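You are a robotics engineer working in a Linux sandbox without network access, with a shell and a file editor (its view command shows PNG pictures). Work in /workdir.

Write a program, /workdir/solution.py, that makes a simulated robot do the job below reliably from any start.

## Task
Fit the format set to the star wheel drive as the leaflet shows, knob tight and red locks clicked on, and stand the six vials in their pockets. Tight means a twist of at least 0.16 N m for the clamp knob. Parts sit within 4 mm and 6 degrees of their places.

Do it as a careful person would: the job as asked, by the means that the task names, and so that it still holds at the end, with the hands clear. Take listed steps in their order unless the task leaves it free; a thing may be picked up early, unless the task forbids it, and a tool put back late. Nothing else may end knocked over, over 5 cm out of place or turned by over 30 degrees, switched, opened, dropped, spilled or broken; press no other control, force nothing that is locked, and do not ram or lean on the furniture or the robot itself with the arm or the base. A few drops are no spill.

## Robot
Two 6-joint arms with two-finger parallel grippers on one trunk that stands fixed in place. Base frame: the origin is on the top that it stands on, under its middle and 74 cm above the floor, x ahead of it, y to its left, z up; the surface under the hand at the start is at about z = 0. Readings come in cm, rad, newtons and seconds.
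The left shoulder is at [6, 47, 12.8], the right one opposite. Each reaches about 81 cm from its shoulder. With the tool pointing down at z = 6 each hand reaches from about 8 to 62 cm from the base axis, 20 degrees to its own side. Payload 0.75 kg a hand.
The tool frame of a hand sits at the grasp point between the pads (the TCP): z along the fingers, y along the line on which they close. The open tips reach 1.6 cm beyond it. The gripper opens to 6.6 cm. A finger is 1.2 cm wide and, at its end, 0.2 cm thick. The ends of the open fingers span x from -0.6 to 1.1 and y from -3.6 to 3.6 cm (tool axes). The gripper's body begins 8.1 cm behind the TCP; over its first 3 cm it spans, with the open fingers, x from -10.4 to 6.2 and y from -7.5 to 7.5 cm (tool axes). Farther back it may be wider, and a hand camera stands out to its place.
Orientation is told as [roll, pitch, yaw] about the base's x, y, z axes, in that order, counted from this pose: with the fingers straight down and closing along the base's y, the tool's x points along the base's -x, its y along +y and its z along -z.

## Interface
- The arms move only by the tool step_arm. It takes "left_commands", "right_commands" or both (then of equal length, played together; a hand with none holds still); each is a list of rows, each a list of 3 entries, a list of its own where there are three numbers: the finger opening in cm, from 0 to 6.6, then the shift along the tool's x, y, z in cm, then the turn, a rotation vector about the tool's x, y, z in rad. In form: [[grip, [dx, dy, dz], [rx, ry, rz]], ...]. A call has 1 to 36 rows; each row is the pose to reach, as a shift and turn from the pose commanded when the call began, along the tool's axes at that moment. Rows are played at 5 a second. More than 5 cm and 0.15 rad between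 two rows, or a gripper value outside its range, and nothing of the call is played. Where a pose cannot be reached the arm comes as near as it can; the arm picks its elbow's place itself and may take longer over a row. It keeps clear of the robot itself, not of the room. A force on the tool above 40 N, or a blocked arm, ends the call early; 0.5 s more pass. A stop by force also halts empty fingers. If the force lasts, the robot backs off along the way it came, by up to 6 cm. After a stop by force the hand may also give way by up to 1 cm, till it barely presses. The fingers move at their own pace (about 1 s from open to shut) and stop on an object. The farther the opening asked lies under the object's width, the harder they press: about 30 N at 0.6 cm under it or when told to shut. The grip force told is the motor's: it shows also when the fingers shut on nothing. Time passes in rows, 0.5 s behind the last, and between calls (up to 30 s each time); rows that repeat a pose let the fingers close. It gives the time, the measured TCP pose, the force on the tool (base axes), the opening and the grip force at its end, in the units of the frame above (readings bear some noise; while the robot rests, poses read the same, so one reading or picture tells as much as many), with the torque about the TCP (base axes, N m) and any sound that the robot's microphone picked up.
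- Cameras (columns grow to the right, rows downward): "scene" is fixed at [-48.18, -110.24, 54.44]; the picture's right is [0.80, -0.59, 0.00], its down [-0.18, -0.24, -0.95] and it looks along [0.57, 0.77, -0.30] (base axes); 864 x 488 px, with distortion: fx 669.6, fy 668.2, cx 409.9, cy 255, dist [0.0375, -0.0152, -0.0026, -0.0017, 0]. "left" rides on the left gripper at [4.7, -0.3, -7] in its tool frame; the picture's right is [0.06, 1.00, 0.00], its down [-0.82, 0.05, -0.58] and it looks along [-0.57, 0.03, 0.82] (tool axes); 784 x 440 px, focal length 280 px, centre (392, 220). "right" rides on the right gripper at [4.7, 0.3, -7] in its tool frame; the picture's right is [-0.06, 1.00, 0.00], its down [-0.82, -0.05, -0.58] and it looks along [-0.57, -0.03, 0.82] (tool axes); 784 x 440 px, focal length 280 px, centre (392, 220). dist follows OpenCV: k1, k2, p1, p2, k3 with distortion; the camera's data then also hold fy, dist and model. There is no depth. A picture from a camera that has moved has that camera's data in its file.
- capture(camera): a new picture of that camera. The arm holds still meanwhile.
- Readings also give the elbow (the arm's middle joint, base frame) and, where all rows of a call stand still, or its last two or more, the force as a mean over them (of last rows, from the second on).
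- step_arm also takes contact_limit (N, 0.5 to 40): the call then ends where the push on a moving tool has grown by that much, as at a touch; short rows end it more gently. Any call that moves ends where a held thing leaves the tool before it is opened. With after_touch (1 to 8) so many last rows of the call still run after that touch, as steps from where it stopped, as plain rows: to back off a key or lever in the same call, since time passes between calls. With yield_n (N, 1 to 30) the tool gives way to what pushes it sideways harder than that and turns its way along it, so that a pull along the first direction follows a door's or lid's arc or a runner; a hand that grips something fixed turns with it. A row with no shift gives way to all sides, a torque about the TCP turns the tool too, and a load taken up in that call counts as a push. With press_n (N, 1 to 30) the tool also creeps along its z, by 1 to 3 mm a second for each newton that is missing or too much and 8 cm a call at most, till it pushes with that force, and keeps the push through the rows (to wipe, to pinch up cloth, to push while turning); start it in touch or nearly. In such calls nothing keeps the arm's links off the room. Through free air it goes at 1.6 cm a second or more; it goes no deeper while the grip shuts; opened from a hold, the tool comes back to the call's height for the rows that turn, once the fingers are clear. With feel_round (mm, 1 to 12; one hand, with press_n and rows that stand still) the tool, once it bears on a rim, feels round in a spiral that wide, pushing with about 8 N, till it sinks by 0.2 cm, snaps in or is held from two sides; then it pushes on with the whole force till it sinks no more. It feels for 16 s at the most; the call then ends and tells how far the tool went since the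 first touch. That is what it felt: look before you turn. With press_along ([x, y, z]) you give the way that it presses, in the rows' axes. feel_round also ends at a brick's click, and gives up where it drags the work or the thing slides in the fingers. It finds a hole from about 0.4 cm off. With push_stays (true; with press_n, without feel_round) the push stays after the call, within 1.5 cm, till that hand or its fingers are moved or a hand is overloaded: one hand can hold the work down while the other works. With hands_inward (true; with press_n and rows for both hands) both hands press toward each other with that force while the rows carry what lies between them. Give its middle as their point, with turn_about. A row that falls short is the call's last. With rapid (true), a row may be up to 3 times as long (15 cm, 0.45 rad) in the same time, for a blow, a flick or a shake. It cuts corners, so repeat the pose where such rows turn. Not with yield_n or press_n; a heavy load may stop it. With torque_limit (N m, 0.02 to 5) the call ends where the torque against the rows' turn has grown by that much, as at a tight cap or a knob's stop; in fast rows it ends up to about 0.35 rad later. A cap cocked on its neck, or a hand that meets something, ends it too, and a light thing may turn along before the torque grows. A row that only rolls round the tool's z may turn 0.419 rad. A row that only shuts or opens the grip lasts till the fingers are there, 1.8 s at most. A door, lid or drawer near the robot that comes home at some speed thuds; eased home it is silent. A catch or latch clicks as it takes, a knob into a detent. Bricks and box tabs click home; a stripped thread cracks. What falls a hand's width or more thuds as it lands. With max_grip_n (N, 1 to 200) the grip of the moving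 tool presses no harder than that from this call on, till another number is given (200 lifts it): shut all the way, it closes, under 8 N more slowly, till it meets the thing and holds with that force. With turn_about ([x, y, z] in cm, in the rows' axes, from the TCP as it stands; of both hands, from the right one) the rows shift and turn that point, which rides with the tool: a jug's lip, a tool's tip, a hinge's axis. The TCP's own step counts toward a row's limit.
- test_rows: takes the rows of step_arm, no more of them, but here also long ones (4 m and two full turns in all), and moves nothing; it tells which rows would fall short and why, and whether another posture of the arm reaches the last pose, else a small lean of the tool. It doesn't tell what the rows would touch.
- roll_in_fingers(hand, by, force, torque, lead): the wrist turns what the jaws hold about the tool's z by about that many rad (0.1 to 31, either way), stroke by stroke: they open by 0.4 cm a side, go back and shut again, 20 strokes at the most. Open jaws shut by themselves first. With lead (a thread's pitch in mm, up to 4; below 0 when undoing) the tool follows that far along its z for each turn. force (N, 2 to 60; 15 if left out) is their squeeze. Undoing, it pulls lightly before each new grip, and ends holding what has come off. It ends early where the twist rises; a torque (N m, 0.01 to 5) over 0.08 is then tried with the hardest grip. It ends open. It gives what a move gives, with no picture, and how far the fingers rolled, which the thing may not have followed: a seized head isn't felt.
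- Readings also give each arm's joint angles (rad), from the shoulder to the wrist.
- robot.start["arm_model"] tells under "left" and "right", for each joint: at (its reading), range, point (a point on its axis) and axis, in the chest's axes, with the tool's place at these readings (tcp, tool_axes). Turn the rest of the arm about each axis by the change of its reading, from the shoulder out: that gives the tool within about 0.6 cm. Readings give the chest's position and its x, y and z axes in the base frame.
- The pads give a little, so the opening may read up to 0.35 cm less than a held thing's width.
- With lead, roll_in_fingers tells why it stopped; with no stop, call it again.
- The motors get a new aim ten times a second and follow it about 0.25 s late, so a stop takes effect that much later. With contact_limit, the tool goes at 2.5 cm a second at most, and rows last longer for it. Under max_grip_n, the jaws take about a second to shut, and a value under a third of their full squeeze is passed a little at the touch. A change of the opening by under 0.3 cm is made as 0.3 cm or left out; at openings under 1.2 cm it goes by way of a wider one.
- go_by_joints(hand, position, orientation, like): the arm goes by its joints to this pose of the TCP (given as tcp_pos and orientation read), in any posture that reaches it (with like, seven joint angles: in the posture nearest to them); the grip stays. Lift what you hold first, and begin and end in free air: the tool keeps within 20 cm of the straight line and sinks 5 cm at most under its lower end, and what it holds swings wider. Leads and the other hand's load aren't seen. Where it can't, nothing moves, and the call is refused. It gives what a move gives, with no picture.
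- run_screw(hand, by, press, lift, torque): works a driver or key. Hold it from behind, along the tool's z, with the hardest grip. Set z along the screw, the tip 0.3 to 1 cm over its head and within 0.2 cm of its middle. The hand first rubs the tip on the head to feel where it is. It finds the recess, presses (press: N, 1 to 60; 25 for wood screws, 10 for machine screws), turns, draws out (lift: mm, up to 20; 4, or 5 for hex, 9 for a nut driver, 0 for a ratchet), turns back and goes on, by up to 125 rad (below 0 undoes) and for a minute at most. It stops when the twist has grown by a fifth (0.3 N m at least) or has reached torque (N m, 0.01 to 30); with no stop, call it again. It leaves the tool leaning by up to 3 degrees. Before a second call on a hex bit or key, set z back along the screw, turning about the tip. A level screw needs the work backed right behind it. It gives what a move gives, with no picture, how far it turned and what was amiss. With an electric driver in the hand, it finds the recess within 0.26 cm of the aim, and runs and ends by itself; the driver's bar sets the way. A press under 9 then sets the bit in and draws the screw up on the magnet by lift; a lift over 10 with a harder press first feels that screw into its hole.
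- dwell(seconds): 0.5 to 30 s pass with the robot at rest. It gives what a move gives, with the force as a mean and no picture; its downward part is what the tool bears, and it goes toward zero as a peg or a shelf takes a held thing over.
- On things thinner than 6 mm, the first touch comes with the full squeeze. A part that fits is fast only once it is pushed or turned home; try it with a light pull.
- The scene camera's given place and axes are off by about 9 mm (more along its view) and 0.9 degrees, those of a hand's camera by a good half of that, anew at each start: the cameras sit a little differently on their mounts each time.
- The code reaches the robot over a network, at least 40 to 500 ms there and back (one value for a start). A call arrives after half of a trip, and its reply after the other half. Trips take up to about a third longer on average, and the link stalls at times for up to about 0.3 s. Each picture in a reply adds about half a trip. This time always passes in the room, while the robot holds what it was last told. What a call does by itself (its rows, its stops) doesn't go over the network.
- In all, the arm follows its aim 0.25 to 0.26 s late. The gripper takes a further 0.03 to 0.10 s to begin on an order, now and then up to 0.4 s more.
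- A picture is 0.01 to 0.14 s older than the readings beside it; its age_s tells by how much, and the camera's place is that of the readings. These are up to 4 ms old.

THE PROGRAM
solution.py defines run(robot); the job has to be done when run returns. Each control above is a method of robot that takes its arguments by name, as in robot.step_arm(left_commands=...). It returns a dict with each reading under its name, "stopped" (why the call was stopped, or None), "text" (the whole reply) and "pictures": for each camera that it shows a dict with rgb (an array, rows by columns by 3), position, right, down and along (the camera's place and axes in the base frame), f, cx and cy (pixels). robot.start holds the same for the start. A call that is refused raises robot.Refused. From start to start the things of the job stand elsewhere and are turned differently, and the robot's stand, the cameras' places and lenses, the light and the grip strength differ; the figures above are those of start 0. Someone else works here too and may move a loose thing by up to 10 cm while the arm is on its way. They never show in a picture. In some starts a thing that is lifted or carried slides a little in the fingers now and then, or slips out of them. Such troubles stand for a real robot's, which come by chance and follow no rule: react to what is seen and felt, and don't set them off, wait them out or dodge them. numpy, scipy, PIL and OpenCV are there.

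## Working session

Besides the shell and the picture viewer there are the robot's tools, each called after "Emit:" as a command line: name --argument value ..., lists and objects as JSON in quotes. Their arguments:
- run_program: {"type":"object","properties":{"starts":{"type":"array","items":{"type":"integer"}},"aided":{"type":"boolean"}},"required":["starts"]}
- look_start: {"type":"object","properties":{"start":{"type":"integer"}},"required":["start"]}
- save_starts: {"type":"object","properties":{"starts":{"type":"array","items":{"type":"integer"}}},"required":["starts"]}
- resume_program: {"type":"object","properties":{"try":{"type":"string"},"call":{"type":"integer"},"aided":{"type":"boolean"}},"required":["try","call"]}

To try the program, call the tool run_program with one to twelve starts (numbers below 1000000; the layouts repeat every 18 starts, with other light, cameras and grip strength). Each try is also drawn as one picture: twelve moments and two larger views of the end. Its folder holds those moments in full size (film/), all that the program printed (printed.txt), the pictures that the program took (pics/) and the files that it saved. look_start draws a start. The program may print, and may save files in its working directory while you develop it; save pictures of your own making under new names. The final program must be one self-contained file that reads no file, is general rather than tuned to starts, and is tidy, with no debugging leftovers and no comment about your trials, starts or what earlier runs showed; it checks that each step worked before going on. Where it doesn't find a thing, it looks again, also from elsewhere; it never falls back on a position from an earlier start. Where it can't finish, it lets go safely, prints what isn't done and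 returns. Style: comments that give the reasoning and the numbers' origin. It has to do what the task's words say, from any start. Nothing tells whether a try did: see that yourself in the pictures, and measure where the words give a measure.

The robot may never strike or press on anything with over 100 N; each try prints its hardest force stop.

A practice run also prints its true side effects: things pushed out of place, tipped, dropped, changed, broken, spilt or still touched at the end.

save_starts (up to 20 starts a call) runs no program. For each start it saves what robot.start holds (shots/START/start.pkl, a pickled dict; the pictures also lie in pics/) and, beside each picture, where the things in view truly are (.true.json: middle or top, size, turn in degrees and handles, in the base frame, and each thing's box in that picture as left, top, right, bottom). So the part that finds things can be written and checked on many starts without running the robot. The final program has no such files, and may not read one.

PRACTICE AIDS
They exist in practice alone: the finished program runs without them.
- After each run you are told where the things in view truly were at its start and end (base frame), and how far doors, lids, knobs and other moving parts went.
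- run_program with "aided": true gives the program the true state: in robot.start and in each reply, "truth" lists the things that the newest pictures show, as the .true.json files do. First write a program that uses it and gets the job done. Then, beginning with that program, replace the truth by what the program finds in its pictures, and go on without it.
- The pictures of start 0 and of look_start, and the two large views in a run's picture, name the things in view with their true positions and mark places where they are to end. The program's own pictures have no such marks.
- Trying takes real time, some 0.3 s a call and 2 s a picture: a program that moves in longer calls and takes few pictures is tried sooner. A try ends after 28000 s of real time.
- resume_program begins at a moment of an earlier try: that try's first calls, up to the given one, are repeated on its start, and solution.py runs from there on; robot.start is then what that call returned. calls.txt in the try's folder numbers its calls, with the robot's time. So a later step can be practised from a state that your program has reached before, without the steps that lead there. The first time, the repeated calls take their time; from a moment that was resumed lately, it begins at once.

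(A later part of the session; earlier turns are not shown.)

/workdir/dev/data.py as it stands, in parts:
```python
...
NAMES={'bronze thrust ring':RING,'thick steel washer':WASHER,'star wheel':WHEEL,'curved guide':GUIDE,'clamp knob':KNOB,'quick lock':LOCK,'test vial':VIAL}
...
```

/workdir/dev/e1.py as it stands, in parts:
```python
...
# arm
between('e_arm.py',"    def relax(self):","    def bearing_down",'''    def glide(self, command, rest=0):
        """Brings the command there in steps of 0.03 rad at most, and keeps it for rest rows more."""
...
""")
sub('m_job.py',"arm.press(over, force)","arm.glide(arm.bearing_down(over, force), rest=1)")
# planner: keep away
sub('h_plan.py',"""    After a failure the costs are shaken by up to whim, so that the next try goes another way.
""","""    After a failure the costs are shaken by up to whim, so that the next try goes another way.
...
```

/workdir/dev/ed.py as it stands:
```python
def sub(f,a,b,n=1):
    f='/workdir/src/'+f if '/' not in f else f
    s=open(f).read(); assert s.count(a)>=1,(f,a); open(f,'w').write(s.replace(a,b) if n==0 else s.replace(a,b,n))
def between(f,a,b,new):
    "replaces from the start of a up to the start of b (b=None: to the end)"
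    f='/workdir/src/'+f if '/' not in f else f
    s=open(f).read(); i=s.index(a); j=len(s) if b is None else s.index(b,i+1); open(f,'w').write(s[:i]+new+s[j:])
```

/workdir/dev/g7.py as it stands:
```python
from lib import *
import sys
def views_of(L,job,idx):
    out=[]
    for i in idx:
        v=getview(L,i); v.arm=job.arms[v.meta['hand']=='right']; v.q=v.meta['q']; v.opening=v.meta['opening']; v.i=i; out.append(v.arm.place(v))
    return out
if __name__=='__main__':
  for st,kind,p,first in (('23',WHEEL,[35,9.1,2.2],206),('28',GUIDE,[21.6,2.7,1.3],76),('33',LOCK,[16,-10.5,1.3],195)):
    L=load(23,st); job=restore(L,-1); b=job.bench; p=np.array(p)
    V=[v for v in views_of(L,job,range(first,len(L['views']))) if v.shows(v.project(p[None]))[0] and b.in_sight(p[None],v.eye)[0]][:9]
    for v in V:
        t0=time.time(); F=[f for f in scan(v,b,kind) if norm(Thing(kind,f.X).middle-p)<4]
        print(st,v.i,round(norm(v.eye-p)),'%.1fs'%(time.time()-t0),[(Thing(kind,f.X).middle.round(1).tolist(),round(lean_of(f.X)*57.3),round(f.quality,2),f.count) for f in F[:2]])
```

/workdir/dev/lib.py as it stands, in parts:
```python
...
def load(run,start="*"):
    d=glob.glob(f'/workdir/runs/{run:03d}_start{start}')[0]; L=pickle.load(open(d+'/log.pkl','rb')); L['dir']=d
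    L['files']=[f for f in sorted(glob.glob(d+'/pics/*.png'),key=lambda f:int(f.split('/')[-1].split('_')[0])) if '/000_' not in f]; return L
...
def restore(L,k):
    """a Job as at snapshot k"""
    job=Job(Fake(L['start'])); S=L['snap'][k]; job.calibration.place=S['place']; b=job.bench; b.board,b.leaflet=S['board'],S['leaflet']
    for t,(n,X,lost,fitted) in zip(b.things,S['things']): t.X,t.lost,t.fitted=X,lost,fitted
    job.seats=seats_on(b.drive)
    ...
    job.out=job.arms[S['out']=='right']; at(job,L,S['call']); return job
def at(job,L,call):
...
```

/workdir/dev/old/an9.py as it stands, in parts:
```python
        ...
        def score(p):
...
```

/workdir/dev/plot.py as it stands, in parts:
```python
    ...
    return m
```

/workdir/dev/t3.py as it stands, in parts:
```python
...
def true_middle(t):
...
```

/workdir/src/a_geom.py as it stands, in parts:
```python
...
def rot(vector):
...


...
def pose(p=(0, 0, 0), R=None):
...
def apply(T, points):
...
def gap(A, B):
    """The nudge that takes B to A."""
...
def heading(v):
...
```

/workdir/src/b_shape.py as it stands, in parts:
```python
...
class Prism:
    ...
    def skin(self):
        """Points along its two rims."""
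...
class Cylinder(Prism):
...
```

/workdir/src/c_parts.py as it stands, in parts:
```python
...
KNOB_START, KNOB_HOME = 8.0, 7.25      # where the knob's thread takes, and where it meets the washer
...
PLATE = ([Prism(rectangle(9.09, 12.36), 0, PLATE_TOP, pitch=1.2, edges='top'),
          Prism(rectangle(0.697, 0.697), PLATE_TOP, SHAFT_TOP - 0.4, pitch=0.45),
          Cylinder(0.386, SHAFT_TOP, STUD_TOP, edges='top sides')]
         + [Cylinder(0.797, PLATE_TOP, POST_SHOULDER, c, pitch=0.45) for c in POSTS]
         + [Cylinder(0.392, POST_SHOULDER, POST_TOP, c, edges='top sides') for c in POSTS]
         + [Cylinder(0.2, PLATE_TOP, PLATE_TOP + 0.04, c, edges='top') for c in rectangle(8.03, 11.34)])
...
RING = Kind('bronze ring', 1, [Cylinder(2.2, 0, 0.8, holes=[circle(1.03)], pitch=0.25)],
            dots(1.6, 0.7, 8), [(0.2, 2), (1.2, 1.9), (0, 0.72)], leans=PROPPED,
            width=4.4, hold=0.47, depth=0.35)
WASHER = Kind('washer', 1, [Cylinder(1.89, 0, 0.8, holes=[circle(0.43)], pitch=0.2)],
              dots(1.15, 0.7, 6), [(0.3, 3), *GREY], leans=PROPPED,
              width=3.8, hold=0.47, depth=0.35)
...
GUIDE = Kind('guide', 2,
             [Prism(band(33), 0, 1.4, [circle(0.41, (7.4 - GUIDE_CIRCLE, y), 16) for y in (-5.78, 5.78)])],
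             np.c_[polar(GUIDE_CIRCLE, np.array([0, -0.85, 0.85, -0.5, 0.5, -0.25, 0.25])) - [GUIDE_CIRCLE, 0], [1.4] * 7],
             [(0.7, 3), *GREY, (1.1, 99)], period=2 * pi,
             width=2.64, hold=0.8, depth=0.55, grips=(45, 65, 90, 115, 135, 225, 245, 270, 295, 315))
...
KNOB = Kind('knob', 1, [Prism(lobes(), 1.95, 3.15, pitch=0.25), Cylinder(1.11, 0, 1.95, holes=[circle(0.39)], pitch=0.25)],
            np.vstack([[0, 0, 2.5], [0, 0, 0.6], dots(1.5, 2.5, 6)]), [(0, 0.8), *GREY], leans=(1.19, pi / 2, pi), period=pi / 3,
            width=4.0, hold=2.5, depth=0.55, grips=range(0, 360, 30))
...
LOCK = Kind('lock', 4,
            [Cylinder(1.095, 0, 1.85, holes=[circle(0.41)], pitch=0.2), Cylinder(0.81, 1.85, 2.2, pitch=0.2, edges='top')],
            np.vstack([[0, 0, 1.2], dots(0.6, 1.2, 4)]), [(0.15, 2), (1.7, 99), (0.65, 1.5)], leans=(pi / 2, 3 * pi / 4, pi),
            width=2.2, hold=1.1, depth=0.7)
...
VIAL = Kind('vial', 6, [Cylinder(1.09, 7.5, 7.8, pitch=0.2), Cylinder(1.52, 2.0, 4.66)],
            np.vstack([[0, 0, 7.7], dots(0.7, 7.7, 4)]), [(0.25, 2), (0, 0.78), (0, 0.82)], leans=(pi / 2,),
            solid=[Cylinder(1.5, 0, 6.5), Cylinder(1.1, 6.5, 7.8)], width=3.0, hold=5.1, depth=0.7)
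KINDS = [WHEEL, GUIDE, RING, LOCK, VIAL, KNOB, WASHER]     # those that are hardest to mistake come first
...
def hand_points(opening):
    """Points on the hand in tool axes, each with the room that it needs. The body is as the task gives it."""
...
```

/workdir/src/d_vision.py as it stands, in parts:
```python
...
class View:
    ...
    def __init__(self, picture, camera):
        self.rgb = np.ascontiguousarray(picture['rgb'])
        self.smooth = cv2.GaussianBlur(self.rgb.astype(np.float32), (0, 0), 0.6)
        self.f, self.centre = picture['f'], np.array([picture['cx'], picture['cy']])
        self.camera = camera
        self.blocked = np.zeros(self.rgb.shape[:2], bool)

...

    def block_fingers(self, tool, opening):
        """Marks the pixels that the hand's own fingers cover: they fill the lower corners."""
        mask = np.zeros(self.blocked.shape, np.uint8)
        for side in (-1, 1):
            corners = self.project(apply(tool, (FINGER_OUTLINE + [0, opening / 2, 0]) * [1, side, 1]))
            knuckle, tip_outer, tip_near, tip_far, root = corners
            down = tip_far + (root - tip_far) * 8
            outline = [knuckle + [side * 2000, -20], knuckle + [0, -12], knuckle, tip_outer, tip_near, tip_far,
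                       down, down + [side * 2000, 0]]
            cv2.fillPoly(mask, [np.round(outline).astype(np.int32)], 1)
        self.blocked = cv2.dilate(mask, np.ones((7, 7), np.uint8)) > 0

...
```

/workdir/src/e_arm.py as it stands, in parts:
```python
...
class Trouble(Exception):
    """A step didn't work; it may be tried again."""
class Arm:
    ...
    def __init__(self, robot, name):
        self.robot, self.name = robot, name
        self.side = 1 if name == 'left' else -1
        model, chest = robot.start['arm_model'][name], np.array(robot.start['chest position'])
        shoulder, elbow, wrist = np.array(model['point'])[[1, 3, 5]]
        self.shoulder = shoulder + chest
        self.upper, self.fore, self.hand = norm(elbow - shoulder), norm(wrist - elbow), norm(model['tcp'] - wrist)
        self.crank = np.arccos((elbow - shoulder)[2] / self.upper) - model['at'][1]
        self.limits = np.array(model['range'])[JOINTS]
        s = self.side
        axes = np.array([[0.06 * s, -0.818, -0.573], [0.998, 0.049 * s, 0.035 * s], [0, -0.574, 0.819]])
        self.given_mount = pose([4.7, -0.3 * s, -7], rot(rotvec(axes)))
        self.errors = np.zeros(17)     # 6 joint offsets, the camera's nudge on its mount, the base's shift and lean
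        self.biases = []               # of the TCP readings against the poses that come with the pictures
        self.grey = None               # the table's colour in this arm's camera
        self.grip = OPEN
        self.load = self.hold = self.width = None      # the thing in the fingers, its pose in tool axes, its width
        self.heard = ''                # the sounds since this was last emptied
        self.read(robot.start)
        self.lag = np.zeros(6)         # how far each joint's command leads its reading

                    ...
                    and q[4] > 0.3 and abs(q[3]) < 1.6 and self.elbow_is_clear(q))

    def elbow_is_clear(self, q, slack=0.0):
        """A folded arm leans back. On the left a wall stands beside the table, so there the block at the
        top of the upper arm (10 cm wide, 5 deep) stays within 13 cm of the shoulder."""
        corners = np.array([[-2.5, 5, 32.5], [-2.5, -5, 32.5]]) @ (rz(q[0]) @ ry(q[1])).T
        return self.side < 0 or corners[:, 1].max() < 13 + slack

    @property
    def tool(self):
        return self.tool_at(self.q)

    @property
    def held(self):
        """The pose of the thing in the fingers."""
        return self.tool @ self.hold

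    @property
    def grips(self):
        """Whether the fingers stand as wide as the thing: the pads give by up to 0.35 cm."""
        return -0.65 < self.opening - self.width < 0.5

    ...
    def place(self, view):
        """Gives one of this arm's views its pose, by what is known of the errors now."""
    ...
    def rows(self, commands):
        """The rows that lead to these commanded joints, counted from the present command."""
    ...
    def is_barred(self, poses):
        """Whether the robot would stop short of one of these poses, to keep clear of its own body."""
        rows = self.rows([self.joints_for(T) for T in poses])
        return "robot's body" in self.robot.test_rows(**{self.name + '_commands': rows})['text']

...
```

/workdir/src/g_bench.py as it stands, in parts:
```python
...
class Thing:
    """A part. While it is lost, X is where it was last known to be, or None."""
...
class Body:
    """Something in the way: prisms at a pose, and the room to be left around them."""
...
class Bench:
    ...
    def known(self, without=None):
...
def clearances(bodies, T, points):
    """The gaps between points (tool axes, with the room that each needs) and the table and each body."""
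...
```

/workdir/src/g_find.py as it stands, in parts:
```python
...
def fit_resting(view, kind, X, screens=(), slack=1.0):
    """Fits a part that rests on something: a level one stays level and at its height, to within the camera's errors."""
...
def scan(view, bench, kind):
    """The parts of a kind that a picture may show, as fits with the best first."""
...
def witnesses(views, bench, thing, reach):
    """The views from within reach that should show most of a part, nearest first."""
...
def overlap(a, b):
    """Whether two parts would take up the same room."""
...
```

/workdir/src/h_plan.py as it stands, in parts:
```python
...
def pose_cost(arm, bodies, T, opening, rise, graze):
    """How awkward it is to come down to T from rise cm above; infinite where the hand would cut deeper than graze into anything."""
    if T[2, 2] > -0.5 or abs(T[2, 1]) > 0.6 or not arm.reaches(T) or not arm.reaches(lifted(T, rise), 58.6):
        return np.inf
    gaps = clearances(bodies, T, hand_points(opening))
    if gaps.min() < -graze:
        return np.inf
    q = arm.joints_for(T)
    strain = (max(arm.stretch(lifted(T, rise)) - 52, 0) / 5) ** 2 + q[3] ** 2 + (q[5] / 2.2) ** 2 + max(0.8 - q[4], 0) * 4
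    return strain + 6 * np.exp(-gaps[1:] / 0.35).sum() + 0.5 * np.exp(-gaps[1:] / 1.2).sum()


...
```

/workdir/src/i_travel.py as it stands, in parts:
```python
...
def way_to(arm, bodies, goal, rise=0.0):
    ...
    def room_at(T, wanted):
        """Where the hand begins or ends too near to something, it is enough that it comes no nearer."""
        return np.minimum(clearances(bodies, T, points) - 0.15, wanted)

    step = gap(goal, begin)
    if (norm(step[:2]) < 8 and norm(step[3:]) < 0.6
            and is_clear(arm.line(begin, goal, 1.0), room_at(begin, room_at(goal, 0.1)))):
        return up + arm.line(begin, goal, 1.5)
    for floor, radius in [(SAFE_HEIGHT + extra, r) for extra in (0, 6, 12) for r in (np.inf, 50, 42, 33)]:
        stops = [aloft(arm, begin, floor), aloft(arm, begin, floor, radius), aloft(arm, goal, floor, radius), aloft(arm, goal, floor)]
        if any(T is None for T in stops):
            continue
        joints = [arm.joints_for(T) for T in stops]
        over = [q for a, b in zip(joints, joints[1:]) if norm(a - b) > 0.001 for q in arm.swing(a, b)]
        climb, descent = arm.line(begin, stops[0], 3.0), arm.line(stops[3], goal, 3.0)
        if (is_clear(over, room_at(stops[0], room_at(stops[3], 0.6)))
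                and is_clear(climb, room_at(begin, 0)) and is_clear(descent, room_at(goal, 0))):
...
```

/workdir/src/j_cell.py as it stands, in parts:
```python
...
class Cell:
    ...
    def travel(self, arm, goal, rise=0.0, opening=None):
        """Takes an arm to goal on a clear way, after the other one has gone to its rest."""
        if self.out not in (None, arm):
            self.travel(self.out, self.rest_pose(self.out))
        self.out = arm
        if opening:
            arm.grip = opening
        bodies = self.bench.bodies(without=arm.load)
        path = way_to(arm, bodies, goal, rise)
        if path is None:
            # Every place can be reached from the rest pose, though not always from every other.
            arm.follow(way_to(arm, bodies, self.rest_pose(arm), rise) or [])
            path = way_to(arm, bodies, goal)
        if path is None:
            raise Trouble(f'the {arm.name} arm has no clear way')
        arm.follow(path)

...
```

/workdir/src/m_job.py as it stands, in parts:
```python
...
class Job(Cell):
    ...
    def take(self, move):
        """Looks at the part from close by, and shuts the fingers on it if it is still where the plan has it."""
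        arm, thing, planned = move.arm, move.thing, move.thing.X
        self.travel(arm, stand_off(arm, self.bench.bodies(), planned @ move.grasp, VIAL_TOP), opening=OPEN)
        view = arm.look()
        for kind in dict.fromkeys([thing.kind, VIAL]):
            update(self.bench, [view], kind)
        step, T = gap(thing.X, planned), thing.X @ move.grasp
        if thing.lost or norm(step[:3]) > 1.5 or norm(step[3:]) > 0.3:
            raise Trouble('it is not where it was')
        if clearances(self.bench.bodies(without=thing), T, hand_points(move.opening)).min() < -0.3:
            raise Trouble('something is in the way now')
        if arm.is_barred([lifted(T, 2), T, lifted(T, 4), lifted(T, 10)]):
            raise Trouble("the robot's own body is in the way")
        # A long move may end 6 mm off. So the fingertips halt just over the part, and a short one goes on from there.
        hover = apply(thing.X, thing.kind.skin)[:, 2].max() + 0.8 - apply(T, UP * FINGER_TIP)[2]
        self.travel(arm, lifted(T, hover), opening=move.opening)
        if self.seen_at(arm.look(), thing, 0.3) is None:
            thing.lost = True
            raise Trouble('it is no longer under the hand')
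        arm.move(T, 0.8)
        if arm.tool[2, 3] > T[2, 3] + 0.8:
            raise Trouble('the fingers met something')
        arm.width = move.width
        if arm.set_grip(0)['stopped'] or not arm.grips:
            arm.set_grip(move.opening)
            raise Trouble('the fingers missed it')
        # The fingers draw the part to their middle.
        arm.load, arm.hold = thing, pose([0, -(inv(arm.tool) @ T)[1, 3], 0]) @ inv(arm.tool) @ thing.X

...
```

View /workdir/viz/a.png

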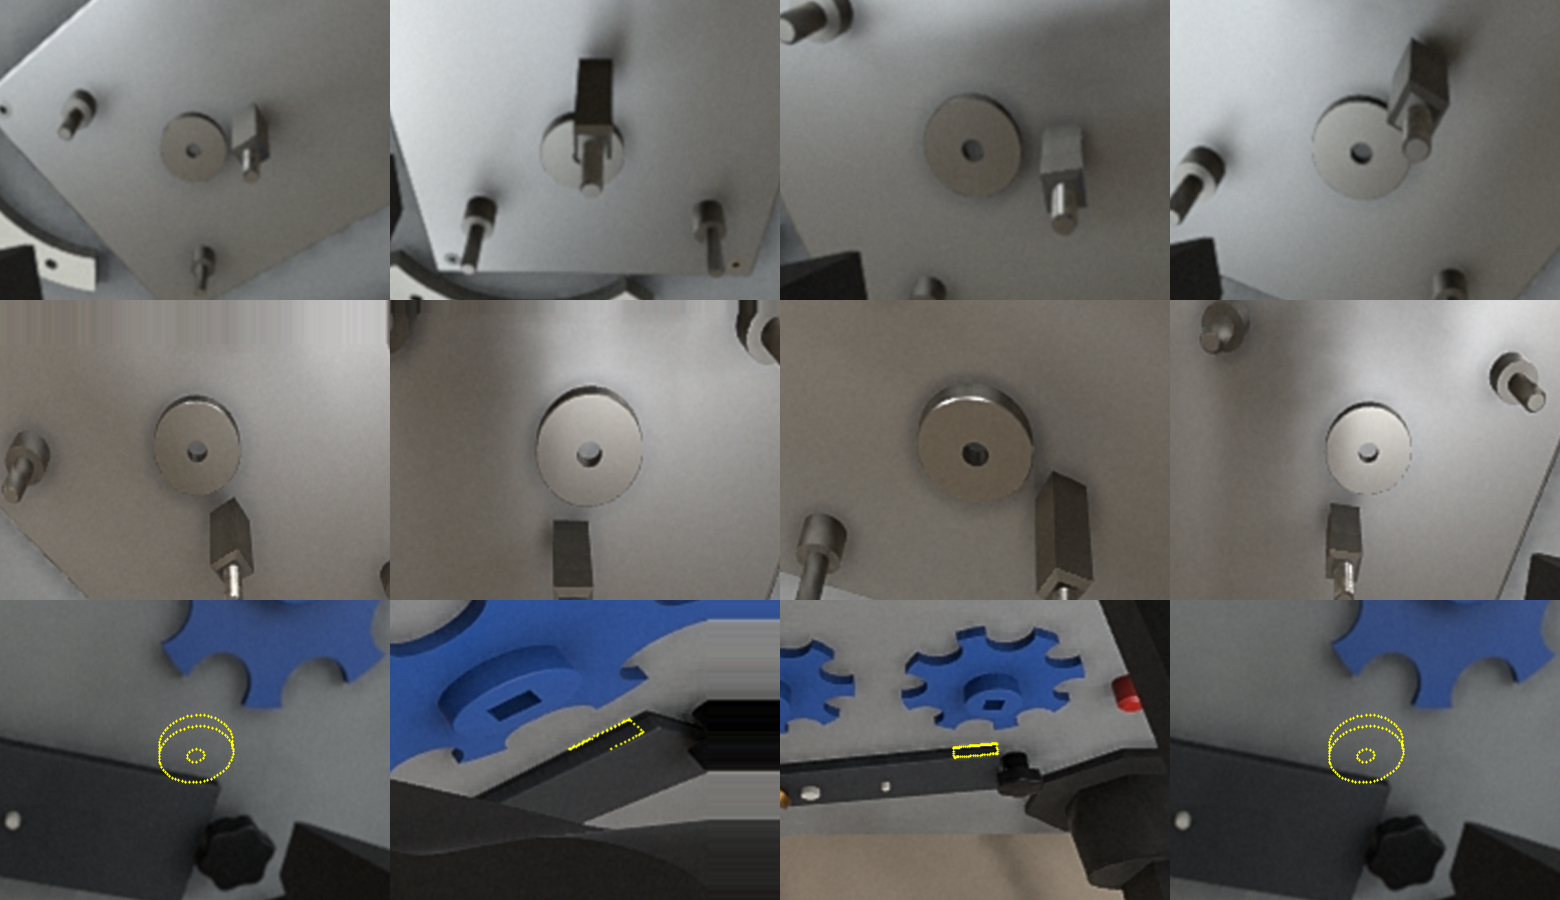

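```bash
cd /workdir/dev && cat > c1.py <<'EOF'
"""collects candidate sightings of surveys -> /tmp/cand/RUN_START.pkl"""
from lib import *
from g7 import views_of
from data import NAMES
from t3 import true_middle
import sys,os,resource
cv2.setNumThreads(1)
os.makedirs('/tmp/cand',exist_ok=True)
def collect(run,st):
    L=load(run,st); job=restore(L,0); b=job.bench
    n=sum(m['call']<=L['snap'][0]['call'] for m in L['views']); V=views_of(L,job,range(n)); truth=[]
    for v in V: truth+=[t for t in v.meta['truth'] or [] if t['name'] in NAMES and not any(t['centre']==u['centre'] for u in truth)]
    out={}
    for kind in (RING,LOCK,VIAL,KNOB,WASHER,GUIDE):
        others=[t for t in b.known() if KINDS.index(t.kind)<KINDS.index(kind)]; keep=b.things; b.things=others
        screens=[(PLATE[:-4],b.drive)]+[(t.kind.solid,t.X) for t in others]; rows=[]
        T=[t for t in truth if NAMES[t['name']] is kind]
        def info(v,f): d=v.eye-f.X[:3,3]; return (v.i,f.quality,f.count,norm(d),float(d@f.X[:3,2]/norm(d)))
        for v in V:
            for g in scan(v,b,kind):
                f=fit_resting(v,kind,g.X,screens); th=Thing(kind,f.X)
                if f.count<=30 or any(overlap(th,t) for t in others): continue
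                more=witnesses([u for u in V if u is not v],b,th,52)[:5]
                rows.append(dict(X=f.X,mid=th.middle,first=info(v,f),more=[info(u,fit_resting(u,kind,f.X,screens,0.2)) for u in more]))
        out[kind.name]=dict(rows=rows,truth=[(true_middle(t),t['tilt']) for t in T]); b.things=keep
    pickle.dump(out,open(f'/tmp/cand/{run}_{st}.pkl','wb'))
    print(run,st,n,'rss',resource.getrusage(0).ru_maxrss//1024,'cpu',round(time.process_time()),flush=True)
if __name__=='__main__':
    D=[d for r in (24,23,22) for d in sorted(glob.glob(f'/workdir/runs/{r:03d}_start*/log.pkl'))]
    for d in D[int(sys.argv[1])::2]:
        r,s=d.split('/')[-2].split('_start'); collect(int(r),s)
EOF
(OMP_NUM_THREADS=1 OPENBLAS_NUM_THREADS=1 python3 c1.py 0 > c1a.txt 2>&1 & OMP_NUM_THREADS=1 OPENBLAS_NUM_THREADS=1 python3 c1.py 1 > c1b.txt 2>&1; wait); cat c1a.txt c1b.txt
```

```text
Still running in the background as job /tmp/bash_jobs.1000/f77799b06f75 (pid 22697).
```

```bash
cd /workdir && cat dev/c1a.txt dev/c1b.txt; for s in 37 39 45 46 48 36 41 44 40 50; do python3 dev/sm.py 24 $s | grep -v "torque grew" | cut -c1-330; done
```

```text
24 36 28 rss 310 cpu 142
24 39 28 rss 316 cpu 283
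24 41 28 rss 316 cpu 428
24 45 28 rss 316 cpu 572
24 37 28 rss 308 cpu 148
24 40 28 rss 315 cpu 291
24 44 28 rss 315 cpu 439
#### 024_start37
survey t143 cpu202 [38.0 -4.1 0.2] missing []
 |bron63 Tlol Tbrl d |star107 Tstl dR |star134 Tstl d |wash156 Twal d |knob178 Tknl Tknr d
 screw True 7 strokes -0.29S@0.9 0.30@0.9 0.34@1.0 '' |guid265 Tgur Tgul d |guid305 Tgur d |lock328 Tlol dR cT3 |lock353 Tlor d cT1 |lock375 Tlor d cT1 |lock396 Tlor d cT1 |vial417 Tvir d t1 |vial441 Tvir d t0 |vial464 Tvir d t0 |vial487 Tvir A[-1.8 -1.1 -1.0] d t0 |vial510 Tvir A[-1.6 -0.1 -0.8] d t0 |vial534 Tvir d t1
 the format set is fitted
 end t1127 cpu271 heard [....]
#### 024_start39
survey t172 cpu195 [32.9 0.9 -0.5] missing []
 |bron64
 near p30 MISSING q0.05 n86 [-0.2 0.1 -0.1 -0.1 -0.1 0.0]
 Tlor
 bronze ring: it is no longer under the hand
 search lock 1 pics [('[44.4 7.0 1.1]', 'lean 0', 'was', '[46.8 0.6 0.0]')]
 Tlol Tbrl d |star116 Tstl d |star141 Tstl d |wash163 Twal d |knob184 Tknl d
 screw True 7 strokes | -0.29S@1.0 0.36@1.0 '' |guid251 Tgur Tgul d |guid293 Tgur d |lock317 Tlol d cT3 |lock342 Tlol d cT1 |lock363 Tlor d cT3 |lock387 Tlor dR Hp91[-0.4 0.1 -2.2 -0.8 -9.4 -0.3] cT3 |vial411 Tvir d t1 |vial438 Tvir Tvil d t1 |vial480 Tvir dRR t1 |vial506 Tvir A[-1.7 -1.3 -1.9] d t0 |vial530 Tvir dR t1 |vial556 
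 the format set is fitted
 end t1420 cpu302 heard [....]
#### 024_start45
survey t177 cpu193 [37.5 -4.1 0.1] missing []
 |bron65 Tlor Tbrl d |star109 Tstl d |star134 Tstl dR |wash157 Twal d |knob178 Tknl Tknr d
 screw True 7 strokes 0.27@1.0 0.31@1.1 0.36@1.1 '' |guid266 Tgur Tgul d |guid307 Tgur dR |lock330 Tlol d cT2 |lock354 Tlol dR cT3 |lock378
 search lock 1 pics [('[22.4 -15.4 1.1]', 'lean 0', 'was', '[22.4 -15.3 0.0]')]
 Tlor A[1.3 -0.4 -0.1] dR cT1 |lock404 Tlor d cT3 |vial427 Tvir d t0 |vial450 Tvil d t2 |vial476 Tvir d t1 |vial501 Tvir d t0 |vial524 Tvir d t0 |vial547 Tvir d t1
 the format set is fitted
 end t1324 cpu262 heard [....]
#### 024_start46
survey t147 cpu196 [37.8 5.8 -0.5] missing []
 |bron64 Tknl Tlol Tlor Tbrl d |star146 Tstl d |star171 Tstl d |wash194 Twal dR |knob216 Tknl d
 screw True 7 strokes 0.23@1.2 0.29@1.3 0.34@1.3 '' |guid285 Tgur Tgul d |guid325 Tgur dR |lock350 Tlol d cT0 |lock372 Tlol d cT0 |lock392 Tlor d cT3 |lock416 Tlor d cT3 |vial439 Tvil d t1 |vial463 Tvil d t0 |vial486 Tvir Tvil d t0 |vial528 Tvir d t0 |vial551 Tvir d t0 |vial574 Tvir d t0
 the format set is fitted
 end t1083 cpu294 heard [....]
#### 024_start48
survey t166 cpu191 [37.9 -4.0 -0.1] missing []
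 |bron63 Tvir Tbrl d |star110 Tstl dR Hp40[-3.6 0.1 -0.4 -0.3 -0.4 -0.2] |star135 Tstl dR |wash158 Twar d |knob180 Tknl
 knob: the robot's own body is in the way
 Tknl
 knob: the robot's own body is in the way
 Tknl
 knob: the robot's own body is in the way
 Tknl
 knob: the robot's own body is in the way
 near p57  q0.58 n93 [-0.3 -1.3 -3.8 -0.4 -0.7 -0.3]
 Tknl Tknr Hp61[-3.6 -0.0 0.7 0.0 -1.1 0.2] dR
 screw True 8 strokes 0.24@-0.8 0.24@-0.8 0.33@-0.7 '' |guid294 Tgur Tgul d |guid334 Tgur d |lock358 Tlol dR cT3 |lock383 Tlor d Hp85[0.9 0.1 -1.3 -0.4 7.1 0.6] d cT3 |lock413 Tlor d cT2 |lock435
 near p95 MISSING q0.01 n91 [-0.4 0.3 -0.1 -0.0 -0.1 -0.0]
 Tlor
 lock: it is no longer under the hand
 search lock 1 pics [('[16.2 -32.1 1.1]', 'lean 0', 'was', '[22.2 -28.1 0.0]')]
 Tlor dR cT3 |vial468 Tvir d t2 |vial493 Tvil d t1 |vial518 Tvir A[-0.3 -1.6 1.4] d t0 |vial542 Tvir d t0 |vial565 Tvir d t1 |vial589 Tvir dR t0
 the format set is fitted
 end t1266 cpu273 heard [....]
#### 024_start36
survey t174 cpu194 [27.8 -3.8 0.6] missing []
 |bron65 Tbrl dR Hp32[1.9 -0.1 -1.3 0.0 -4.1 0.0] |star93 Tstl d |star118 Tstl d |wash140 Twal d |knob161 Tknl Tknr d
 screw True 7 strokes | -0.32S@1.1 0.33@1.1 '' |guid246 Tgur d |guid270 Tgur d |lock292 Tlol dR cT0 |lock314 Tlor d cT0 |lock335 Tlor d cT2 |lock357 Tlor d cT1 |vial378 Tvir d Hp90[3.6 0.0 -0.9 -0.0 4.2 -0.0] t0 |vial401 Tvir d t0 |vial425 Tvir d t2 |vial449 Tvir d t2 |vial474 Tvir d t2 |vial501 Tvir d t0
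 the format set is fitted
 end t1168 cpu260 heard [....]
#### 024_start41
survey t176 cpu193 [28.3 -4.0 -0.2] missing []
 |bron66 Tbrr d |star92 Tstl
 star wheel: it is not where it was
 Tstl d |star119 Tstl d |wash141 Twal d |knob162 Tknl Tknr d
 screw True 7 strokes -0.33S@1.1 0.29@1.1 0.36@1.2 '' |guid247 Tgur d |guid271 Tgur Hp65[-5.3 0.3 14.9 0.3 -9.9 0.5] Tgur d |lock311 Tlol A[-1.4 -0.8 0.0] d cT1 |lock333 Tlor d cT1 |lock355 Tlor d Hp84[0.8 0.2 -1.2 0.4 5.1 -0.1] cT1 |lock376 Tlor dR Hp89[0.2 -0.1 0.0 0.1 4.1 -0.1] cT2 |vial399 Tvir d t3 |vial425 Tvir d t0 |vial4
 the format set is fitted
 end t1154 cpu259 heard [....]
#### 024_start44
survey t158 cpu195 [32.9 0.8 0.3] missing []
 |bron64 Tlor Tbrl d |star108 Tstl d |star133 Tstl d |wash156 Twal d |knob178 Tknl
 knob: it is not where it was
 search knob 1 pics [('[18.8 36.2 1.6]', 'lean 180', 'was', '[19.0 36.4 3.2]')]
 Tknl Tknl Tknl d
 screw True 7 strokes | -0.34S@1.2 0.33@1.2 '' |guid284 Tgur Tgul d |guid327 Tgur d |lock351 Tlol d cT1 |lock373 Tlol d cT1 |lock394 Tlor d cT1 |lock416 Tlor d cT1 |vial437 Tvir d t0 |vial463 Tvil d t0 |vial487 Tvir A[-0.6 -1.3 1.0] d t0 |vial512 Tvir d t0 |vial535 Tvir A[-1.7 -0.2 -1.3] dRR t0 |vial560 Tvir d t0
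 the format set is fitted
 end t1257 cpu292 heard [....]
#### 024_start40
survey t161 cpu191 [37.1 -4.5 -0.6] missing []
 |bron64 Tlor Tbrl d |star109 Tstl dRR |star136 Tstl d |wash158 Twal d |knob179 Tknl Tknr d
 screw True 7 strokes -0.35S@0.9 0.33@0.9 0.34@1.0 '' |guid264
 near p61 MISSING q0.09 n99 [0.4 0.2 0.4 -0.2 0.1 1.4]
 Tgur
 guide: it is no longer under the hand
 search guide 1 pics [('[40.6 -46.1 0.7]', 'lean 0', 'was', '[38.3 -39.6 0.0]')]
 Tgur Tgul
 [call 300 step_arm stopped: stopped in row 26 (left hand): the arm was blocked; the commanded pose is now the measured one ]
 guide: the left arm was held up (stopped in row 26 (left hand): the arm was blocked; the commanded pose is now the measured one)
 Tgul d |guid331 Tgur d |lock355 Tlol d cT3 |lock380 Tlor d cT2 |lock403 Tlor d cT3 |lock426 Tlor d cT3 |vial449 Tvir d t1 |vial473 Tvil d t0 |vial497 Tvir d t0 |vial521 Tvir d t1 |vial545 Tvir d t0 |vial568 Tvir d t1
 the format set is fitted
 end t1241 cpu277 heard [....]
#### 024_start50
survey t176 cpu196 [32.2 1.1 -0.5] missing []
 |bron65 Tlol Tbrl d |star108 Tstl d |star133 Tstl d |wash156 Twal
 washer: it is not where it was
 search washer 1 pics [('[31.6 47.5 0.4]', 'lean 0', 'was', '[38.0 31.7 1.0]')]
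 Twal dR Hp52[-0.7 0.1 0.7 -1.2 9.9 0.8] |knob185 Tknl Tknl Tknl d
 screw True 7 strokes -0.29S@1.1 0.32@1.1 0.33@1.2 '' |guid286 Tgur Tgul d |guid328 Tgur d |lock350 Tlol d cT1 |lock372 Tlol d cT1 |lock393 Tlor d cT1 |lock415 Tlor
 lock: the robot's own body is in the way
 Tlor d cT1 |vial442 Tvir d t0 |vial466 Tvir Tvil d t0 |vial507 Tvir d t0 |vial531 Tvir d t0 |vial554 Tvir d t0 |vial578 Tvir d t3
 the format set is fitted
 end t1460 cpu308 heard [....]
```

```bash
cd /workdir/dev && cat f1.py; grep -n -B3 -A4 "was blocked" ../runs/024_start40/out.txt | cut -c1-220; python3 f1.py 24 40 297 302 | cut -c1-400; python3 - <<'EOF'
from lib import *
for run,st in ((24,'48'),(23,'18'),(24,'50')):
    L=load(run,st)
    for i,c in enumerate(L['calls']):
        if c[0]=='test_rows' and 'body' in c[2]['text']: print(st,i+1,c[2]['text'][:330].replace('\n',' '))
EOF
grep -h -B1 "own body" ../runs/024_start48/out.txt ../runs/024_start50/out.txt| grep take | cut -c1-130
```

```text
import sys,pickle,numpy as np
run,st,a,b=map(int,sys.argv[1:5])
L=pickle.load(open(f'/workdir/runs/{run:03d}_start{st}/log.pkl','rb'))
for i in range(a-1,b):
    n,k,r=L['calls'][i]
    if n!='step_arm': print(i+1,n); continue
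    h='left' if 'left_commands' in k else 'right'
    rows=k[h+'_commands']
    print(i+1,h[0],len(rows),np.round(rows[-1][1],2),np.round(rows[-1][2],3),'pos',r[h+'_tcp_pos'],'F',r[h+'_ft_force'],'T',r[h+'_ft_torque'],'op',r[h+'_opening'],'q',np.round(np.array(r[h+'_joint angles'])[[0,1,3,4,5,6]],2),r.get('heard') or '', 'STOP'*bool(r['stopped']))
57-  hold p65 q0.92 0.93 [-2.9 -0.4 1.8 0.1 0.1 -2.9] open 2.55 z 2.92
58-  near p67  q0.92 n108 [0.1 -0.0 -0.0 -0.0 -0.1 0.1]
59- take c290 p67 guide l tilt 10 cost 6 at [20.0 -6.0 0.0] to [37.2 4.9 2.8] seen [3.4 -0.6 0.0 0.0 0.0 -0.3] down [0.7 0.2 -0.0] open 2.58
60:   [call 300 step_arm stopped: stopped in row 26 (left hand): the arm was blocked; the commanded pose is now the measured one ]
61:guide: the left arm was held up (stopped in row 26 (left hand): the arm was blocked; the commanded pose is now the measured one)
62-  hold p68 q0.19 0.22 [0.0 0.0 0.0 0.0 0.0 0.0] open 2.55 z 5.03
63-  near p70  q0.94 n109 [0.0 -0.2 0.2 -0.1 -0.0 0.1]
64- take c309 p70 guide l tilt 10 cost 8 at [20.3 -6.1 0.0] to [37.2 4.9 2.8] seen [0.4 -6.9 0.1 0.0 -0.0 -5.5] down [0.8 -0.2 -0.1] open 2.58
65-  hold p71 q0.87 0.87 [0.4 0.4 -0.0 0.1 -0.1 -0.3] open 2.58 z 6.79
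297 l 4 [0.31 0.13 1.71] [ 0.003 -0.007 -0.003] pos [21.04, -6.37, 1.84] F [0.0, -3.2, 5.6] T [0.27, -0.02, -0.08] op 3.7 q [ 1.29  0.69  1.24  0.01  1.03 -0.33]  
298 l 2 [-0.58  0.11 -1.2 ] [-0.009 -0.021 -0.   ] pos [21.13, -6.33, 1.75] F [0.3, -0.3, -0.7] T [-0.1, 0.08, -0.03] op 3.7 q [ 1.29  0.69  1.24  0.01  1.02 -0.33]  
299 l 1 [0. 0. 0.] [-0. -0. -0.] pos [21.11, -6.32, 1.71] F [-2.5, 7.7, 0.5] T [-0.38, -0.16, -0.03] op 2.58 q [ 1.29  0.69  1.24  0.01  1.02 -0.33]  
300 l 26 [11.12 16.89 -7.  ] [-0.299  0.032 -1.545] pos [30.54, 0.5, 9.19] F [-4.5, -0.7, -8.9] T [-0.07, -0.18, -0.36] op 2.8 q [ 1.13  0.56  1.21 -0.12  1.26  0.89]  STOP
301 l 23 [ 8.36 -8.99  4.  ] [ 0.176 -0.036  1.333] pos [21.89, -6.62, 6.76] F [0.4, -3.7, 6.4] T [0.19, 0.07, -0.03] op 2.55 q [ 1.29  0.63  1.19 -0.01  1.1  -0.3 ]  
302 capture
48 185 left hand would fall short: row 2 (row 2: the arm would meet the robot's body; short by 2.1 cm and 0.0 rad; another posture of the arm reaches the last pose)
48 188 left hand would fall short: row 2 (row 2: the arm would meet the robot's body; short by 2.0 cm and 0.0 rad; another posture of the arm reaches the last pose)
48 191 left hand would fall short: row 2 (row 2: the arm would meet the robot's body; short by 1.8 cm and 0.0 rad; another posture of the arm reaches the last pose)
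48 194 left hand would fall short: row 2 (row 2: the arm would meet the robot's body; short by 2.0 cm and 0.0 rad; another posture of the arm reaches the last pose)
18 312 left hand would fall short: row 1, 2, 3, 4 (row 1: the arm would meet the robot's body; short by 3.9 cm and 0.035 rad; another posture of the arm reaches the last pose)
18 315 left hand would fall short: row 1, 2, 3, 4 (row 1: the arm would meet the robot's body; short by 4.5 cm and 0.0 rad; another posture of the arm reaches the last pose)
50 418 right hand would fall short: row 3 (row 3: the arm would meet the robot's body; short by 2.1 cm and 0.0 rad; another posture of the arm reaches the last pose)
 take c180 p52 knob l tilt 30 cost 9 at [31.7 36.3 1.5] to [21.5 -9.0 0.0] seen [0.7 -3.3 4.1 0.7 0.1 -1.7] down [-52.3 -18.7 84.3
 take c185 p53 knob l tilt 30 cost 9 at [31.8 35.9 1.9] to [21.5 -9.0 0.0] seen [-0.1 -0.2 -0.0 -0.2 0.2 -0.1] down [-50.2 -18.8 8
 take c188 p54 knob l tilt 30 cost 11 at [31.8 35.9 1.9] to [21.5 -9.0 0.0] seen [0.0 0.1 0.0 0.0 -0.1 0.0] down [-48.6 -19.0 83.0
 take c191 p55 knob l tilt 30 cost 11 at [31.8 35.9 1.9] to [21.5 -9.0 0.0] seen [-0.1 0.1 -0.0 0.1 0.0 0.1] down [-50.3 -19.8 84.
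 take c415 p93 lock r tilt -40 cost 16 at [1.2 -6.9 0.0] to [37.9 -6.3 4.2] seen [-1.6 -1.2 0.0 0.1 0.0 -0.0] down [38.0 -36.2 84.
```

```bash
cd /workdir/dev && python3 - <<'EOF'
from lib import *
L=load(24,'40'); k=max(i for i,s in enumerate(L['snap']) if s['call']<300); job=restore(L,k); b=job.bench; at(job,L,299); arm=job.arms[0]
rows=L['calls'][299][1]['left_commands']; T0=arm.tool
g=[f for f in L['fits'] if f['model']=='GUIDE' and L['views'][f['views'][0]]['pic']==66][-1]['X']; print(g[:3,3],heading(g[:3,0])*57.3); hold=inv(T0)@g
bodies=[Body(PLATE[:-4],b.drive)]+[Body(t.kind.solid,t.X) for t in b.known() if t.fitted]
for r in rows:
    T=T0@pose(r[1],rot(r[2])); X=T@hold; sk=np.c_[GUIDE.skin,0*GUIDE.skin[:,0]]; c=clearances(bodies,X,sk)
    print(T[:3,3].round(1),'guide z %.1f..%.1f'%(apply(X,GUIDE.skin)[:,2].min(),apply(X,GUIDE.skin)[:,2].max()),'yaw %.0f'%(heading(X[:3,0])*57.3),c.round(1))
print(L['calls'][299][2]['text'][:600]); print([c[2].get('time_s') for c in L['calls'][298:301]])
at(job,L,300); X=arm.tool@hold; print(X[:3,3],heading(X[:3,0])*57.3,clearances(bodies,X,sk).round(1), clearances(bodies,arm.tool,hand_points(2.6)).round(1))
EOF
```

```text
[20.347 -6.061 -0.001] -0.22048147683054686
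[20.7 -6.4  5.1] guide z 2.9..4.7 yaw 0 [2.9 3.  3.  3.  3.  3.  3. ]
[20.8 -6.4  7.1] guide z 4.9..6.7 yaw 0 [4.9 3.  3.  3.  3.  3.  3. ]
[20.8 -6.4  7.1] guide z 4.9..6.7 yaw 0 [4.9 3.  3.  3.  3.  3.  3. ]
[20.9 -6.3  8.8] guide z 6.5..8.3 yaw 0 [6.5 3.  3.  3.  3.  3.  3. ]
[21.  -6.3 10.9] guide z 8.7..10.5 yaw 1 [8.7 3.  3.  3.  3.  3.  3. ]
[21.1 -6.3 13. ] guide z 10.8..12.6 yaw 1 [10.8  3.   3.   3.   3.   3.   3. ]
[21.2 -6.2 14.6] guide z 12.4..14.2 yaw 1 [12.4  3.   3.   3.   3.   3.   3. ]
[22.2 -5.4 14. ] guide z 12.0..13.5 yaw 6 [12.  3.  3.  3.  3.  3.  3.]
[23.2 -4.9 14. ] guide z 11.9..13.4 yaw 10 [11.9  3.   3.   3.   3.   3.   3. ]
[24.2 -4.4 14. ] guide z 11.9..13.5 yaw 15 [11.9  3.   3.   3.   3.   3.   3. ]
[25.3 -3.8 13.9] guide z 11.8..13.5 yaw 21 [11.8  3.   3.   3.   3.   3.   3. ]
[26.4 -3.1 13.9] guide z 11.7..13.5 yaw 26 [11.7  3.   3.   3.   3.   3.   3. ]
[27.6 -2.3 13.8] guide z 11.6..13.4 yaw 33 [11.6  3.   3.   3.   3.   3.   3. ]
[28.9 -1.5 13.8] guide z 11.5..13.4 yaw 39 [11.5  6.2  3.   3.   3.   3.7  3. ]
[30.1 -0.6 13.7] guide z 11.4..13.3 yaw 46 [11.4  4.7  3.   3.   3.   1.7  3. ]
[31.3  0.3 13.7] guide z 11.4..13.3 yaw 53 [11.4  3.2  3.   3.   3.   1.   3. ]
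[32.5  1.2 13.6] guide z 11.4..13.2 yaw 59 [11.4  2.9  3.   3.   3.   1.   3. ]
[33.6  2.1 13.6] guide z 11.3..13.1 yaw 65 [11.3  2.9  3.   3.   3.   1.   3. ]
[34.5  2.9 13.5] guide z 11.3..13.0 yaw 71 [11.3  3.6  3.   3.   3.   1.1  3. ]
[35.4  3.8 13.5] guide z 11.4..13.0 yaw 76 [11.4  4.9  3.   3.   3.   2.5  3. ]
[36.2  4.5 13.5] guide z 11.4..12.9 yaw 81 [11.4  6.1  3.   3.   3.   4.1  3. ]
[37.   5.3 13.5] guide z 11.4..12.9 yaw 86 [11.4  6.   3.   3.   3.   3.   3. ]
[37.7  6.  13.4] guide z 11.3..12.9 yaw 91 [11.3  6.   3.   3.   3.   3.   3. ]
[37.6  5.9 10.1] guide z 8.0..9.5 yaw 90 [8.  2.7 3.6 3.  3.  3.  3. ]
[37.4  5.9  6.9] guide z 4.7..6.4 yaw 90 [4.7 0.2 2.1 2.9 3.  3.  3. ]
[37.4  5.9  6.9] guide z 4.7..6.4 yaw 90 [4.7 0.2 2.1 2.9 3.  3.  3. ]
time_s: 686.4
left_tcp_pos: [30.54, 0.5, 9.19]
left_orientation: [-0.005, -0.156, -0.265]
left_ft_force: [-4.5, -0.7, -8.9]
left_ft_torque: [-0.07, -0.18, -0.36]
left_opening: 2.8
left_grip_force: 31.0
left_joint angles: [1.129, 0.564, 0.0, 1.211, -0.119, 1.264, 0.892]
left_elbow: [15.01, 27.99, 35.02]
right_tcp_pos: [33.1, -46.39, 25.2]
right_orientation: [0.068, -0.063, 0.025]
right_ft_force: [-0.7, 0.4, -0.2]
right_ft_torque: [-0.11, -0.22, -0.03]
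right_opening: 6.55
right_grip_force: 0.1
right_joint angles: [-0.03, -0.328, 0.0, 1.833, 0.072, 1.58, -0.054]
right_elbow: [2.01, -46.91, 43.1]

[680.4, 686.4, 691.9]
[29.497  0.578  7.389] 76.39241283401482 [ 6.9 -0.1  0.5  2.7  3.  -0.8 -0.3] [7.6 2.6 3.1 3.  3.  3.  3. ]
```

```bash
cd /workdir/dev && python3 - <<'EOF'
from ed import *
# memory: the smoothed picture is made on demand
sub('d_vision.py','''        self.smooth = cv2.GaussianBlur(self.rgb.astype(np.float32), (0, 0), 0.6)
''','')
sub('d_vision.py','''    def block_fingers(self, tool, opening):''','''    @property
    @functools.lru_cache(4)
    def smooth(self):
        return cv2.GaussianBlur(self.rgb.astype(np.float32), (0, 0), 0.6)

    def block_fingers(self, tool, opening):''')
# barred grasps are remembered
sub('e_arm.py','''        self.heard = ''                # the''','''        self.barred = []               # poses at which the robot wouldn't let it go, for its own body
        self.heard = ''                # the''')
sub('m_job.py','''            raise Trouble("the robot's own body is in the way")''','''            arm.barred.append(T)
            raise Trouble("the robot's own body is in the way")''')
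sub('h_plan.py','''    if gaps.min() < -graze:
''','''    if gaps.min() < -graze or any(norm(gap(T, B)[:3]) < 3 and norm(gap(T, B)[3:]) < 0.4 for B in arm.barred):
''')
# headroom over the knob
sub('j_cell.py','''        bodies = self.bench.bodies(without=arm.load)
''','''        bodies = self.bench.bodies(without=arm.load)
        if arm.load:
            # A part may slide down in the fingers on its way, so it passes 2 cm higher over the knob's place.
            bodies.append(Body([Cylinder(KNOB.radius, 0, KNOB_HOME + KNOB.height + 2)], self.bench.drive))
''')
sub('i_travel.py','for extra in (0, 6, 12)','for extra in (0, 3, 6, 12)')
EOF
cat c1a.txt c1b.txt | wc -l
```

```text
8
```

```bash
cd /workdir/dev && cat c1a.txt c1b.txt | wc -l; cat > c2.py <<'EOF'
import pickle,glob,numpy as np
from numpy.linalg import norm
D={f.split('/')[-1][:-4]:pickle.load(open(f,'rb')) for f in sorted(glob.glob('/tmp/cand/*.pkl'))}
def lean(r): return np.degrees(np.arccos(np.clip(r['X'][2,2],-1,1)))
def evaluate(score,kinds,show=0,thr=0.58):
    for kind in kinds:
        margins=[];trues=[];falses=[]
        for name,d in D.items():
            rows,truth=d[kind]['rows'],d[kind]['truth']; best=[(-1,None)]*len(truth); bad=[]
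            for r in rows:
                s=score(r,kind)
                if s is None: continue
                k=[i for i,(m,t) in enumerate(truth) if norm(r['mid']-m)<(2.0 if kind!='guide' else 2.5)]
                if k:
                    tl=truth[k[0]][1]
                    if kind in('bronze ring','washer','guide'): tl=min(tl,180-tl)
                    if abs(lean(r)-tl)<15: best[k[0]]=max(best[k[0]],(s,r),key=lambda x:x[0])
                    else: bad.append((s,r,'pose'))
                else: bad.append((s,r,''))
            N={'lock':4,'vial':6,'guide':2}.get(kind,1)
            if len(truth)<N: bad=[b for b in bad if b[2] or kind!='lock']
            if not truth: continue
            t=min(best,key=lambda x:x[0]); f=max([b for b in bad if not b[2]],key=lambda x:x[0],default=(0,None,''))
            margins.append((t[0]-f[0],name,t,f)); trues.append(t[0]); falses.append(f[0])
        margins.sort(key=lambda x:x[0])
        print('%-12s true min %s | false max %s | margins %s'%(kind,np.round(sorted(trues)[:4],2),np.round(sorted(falses)[::-1][:5],2),[(n,round(float(m),2)) for m,n,_,_ in margins[:3]]))
        def d(r): return '-' if r is None else '%s lean %.0f '%(r['mid'].round(),lean(r))+' '.join('%.2f/%d/%.0f/%.1f'%x[1:] for x in [r['first']]+r['more'][:4])
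        for m,n,t,f in margins[:show]: print('     ',n,'T',d(t[1]),'\n            F',d(f[1]))
def old(r,kind):
    pen=0.08*(r['X'][2,2]<0.999); f=r['first'][1]-pen
    return 0.65*f+0.35*max([m[1]-pen for m in r['more'][:3]],default=f-0.15)
K=['bronze ring','lock','vial','knob','washer','guide']
if __name__=='__main__': evaluate(old,K,2)
EOF
python3 c2.py
```

```text
27
bronze ring  true min [0.72 0.75 0.75 0.78] | false max [0.79 0.   0.   0.   0.  ] | margins [('22_11', 0.11), ('23_25', 0.72), ('24_51', 0.75)]
      22_11 T [43. 42.  0.] lean 0 0.91/109/29/0.9 0.88/112/36/0.9 
            F [42. 37.  1.] lean 29 0.90/61/50/-0.0 0.16/75/27/0.8 0.11/105/34/0.8 0.81/74/51/-0.0
      23_25 T [49. 40.  1.] lean 25 0.80/111/28/0.8 0.82/111/27/0.8 0.76/93/41/0.5 0.71/113/43/0.5 
            F -
lock         true min [0.8 0.8 0.8 0.8] | false max [0.55 0.49 0.41 0.39 0.37] | margins [('22_6', 0.32), ('24_48', 0.32), ('22_7', 0.43)]
      22_6 T [16. -9.  1.] lean 0 0.87/85/36/0.6 0.81/93/30/0.9 0.85/69/33/0.7 0.86/90/37/0.8 0.87/56/39/0.7 
            F [ 61. -28.   1.] lean 136 0.69/93/51/-0.0 0.31/94/32/-0.4 0.28/65/43/0.0 0.51/94/43/-0.0 0.32/71/44/0.3
      24_48 T [ 56. -32.   1.] lean 0 0.81/88/51/0.7 0.72/92/30/0.9 0.74/85/47/0.5 0.81/49/49/0.5 0.79/85/49/0.5 
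            F [ 54. -30.   2.] lean 120 0.57/60/38/-1.0 0.13/86/27/-0.6 0.48/81/44/-0.9 0.57/58/45/-1.0 0.38/92/46/-0.6
vial         true min [0.56 0.64 0.65 0.66] | false max [0.62 0.6  0.55 0.54 0.53] | margins [('22_13', 0.07), ('24_36', 0.1), ('24_45', 0.15)]
      22_13 T [ 44. -51.   4.] lean 0 0.62/103/33/1.0 
            F [65.  2.  1.] lean 99 0.63/115/54/0.1
      24_36 T [ 40. -53.   4.] lean 0 0.70/105/32/1.0 
            F [53. 15.  2.] lean 77 0.68/88/42/0.2
knob         true min [0.59 0.61 0.62 0.63] | false max [0.64 0.61 0.6  0.59 0.59] | margins [('24_48', 0.04), ('22_14', 0.04), ('24_44', 0.09)]
      24_48 T [30. 36.  2.] lean 67 0.69/106/42/0.5 0.69/114/31/0.3 0.58/105/32/0.0 
            F [55. -1.  2.] lean 57 0.63/126/49/0.0 0.42/115/29/0.0 0.42/121/30/-0.0 0.70/58/32/0.1 0.44/109/32/0.0
      22_14 T [21. 35.  1.] lean 180 0.71/140/36/-0.8 0.71/141/32/-0.9 0.57/91/45/-0.4 
            F [50.  4.  2.] lean 58 0.66/126/31/0.1 0.43/139/28/0.0 0.67/126/29/0.1 0.63/121/31/0.1 0.51/80/34/0.1
washer       true min [0.66 0.69 0.71 0.71] | false max [0.82 0.81 0.8  0.8  0.78] | margins [('24_51', -0.04), ('24_50', -0.01), ('24_36', 0.01)]
      24_51 T [33. -3.  2.] lean 0 0.77/87/32/0.9 0.58/107/21/0.8 0.71/41/22/1.0 0.75/105/23/0.9 0.59/107/24/0.7 
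            F [25. 35.  1.] lean 26 0.90/108/51/-0.0 0.12/108/32/0.7 0.21/103/37/1.0 0.84/62/45/-0.0
      24_50 T [32. 47.  0.] lean 0 0.76/107/40/0.8 0.58/100/31/1.0 
            F [38. 32.  1.] lean 27 0.89/108/48/-0.0 0.14/107/33/0.6 0.17/85/35/1.0 0.60/72/40/0.0 0.30/108/42/0.2
guide        true min [0.82 0.83 0.84 0.85] | false max [0.9  0.89 0.84 0.81 0.81] | margins [('23_26', 0.04), ('23_23', 0.05), ('24_44', 0.06)]
      23_26 T [ 37. -28.   1.] lean 0 0.97/53/32/1.0 0.81/104/28/1.0 0.86/126/38/0.6 0.86/179/40/0.6 0.89/135/40/0.6 
            F [ 33. -27.   1.] lean 0 0.98/45/32/1.0 0.74/124/37/0.6 0.56/175/39/0.6 0.57/233/40/0.6 0.76/137/40/0.6
      23_23 T [ 17. -48.   1.] lean 2 0.84/236/40/0.8 0.77/233/33/0.9 0.74/232/39/0.8 
            F [ 35. -25.   1.] lean 0 0.80/140/40/0.6 0.55/129/29/0.6 0.72/155/35/0.7 0.63/246/37/0.6 0.39/148/37/0.7
```

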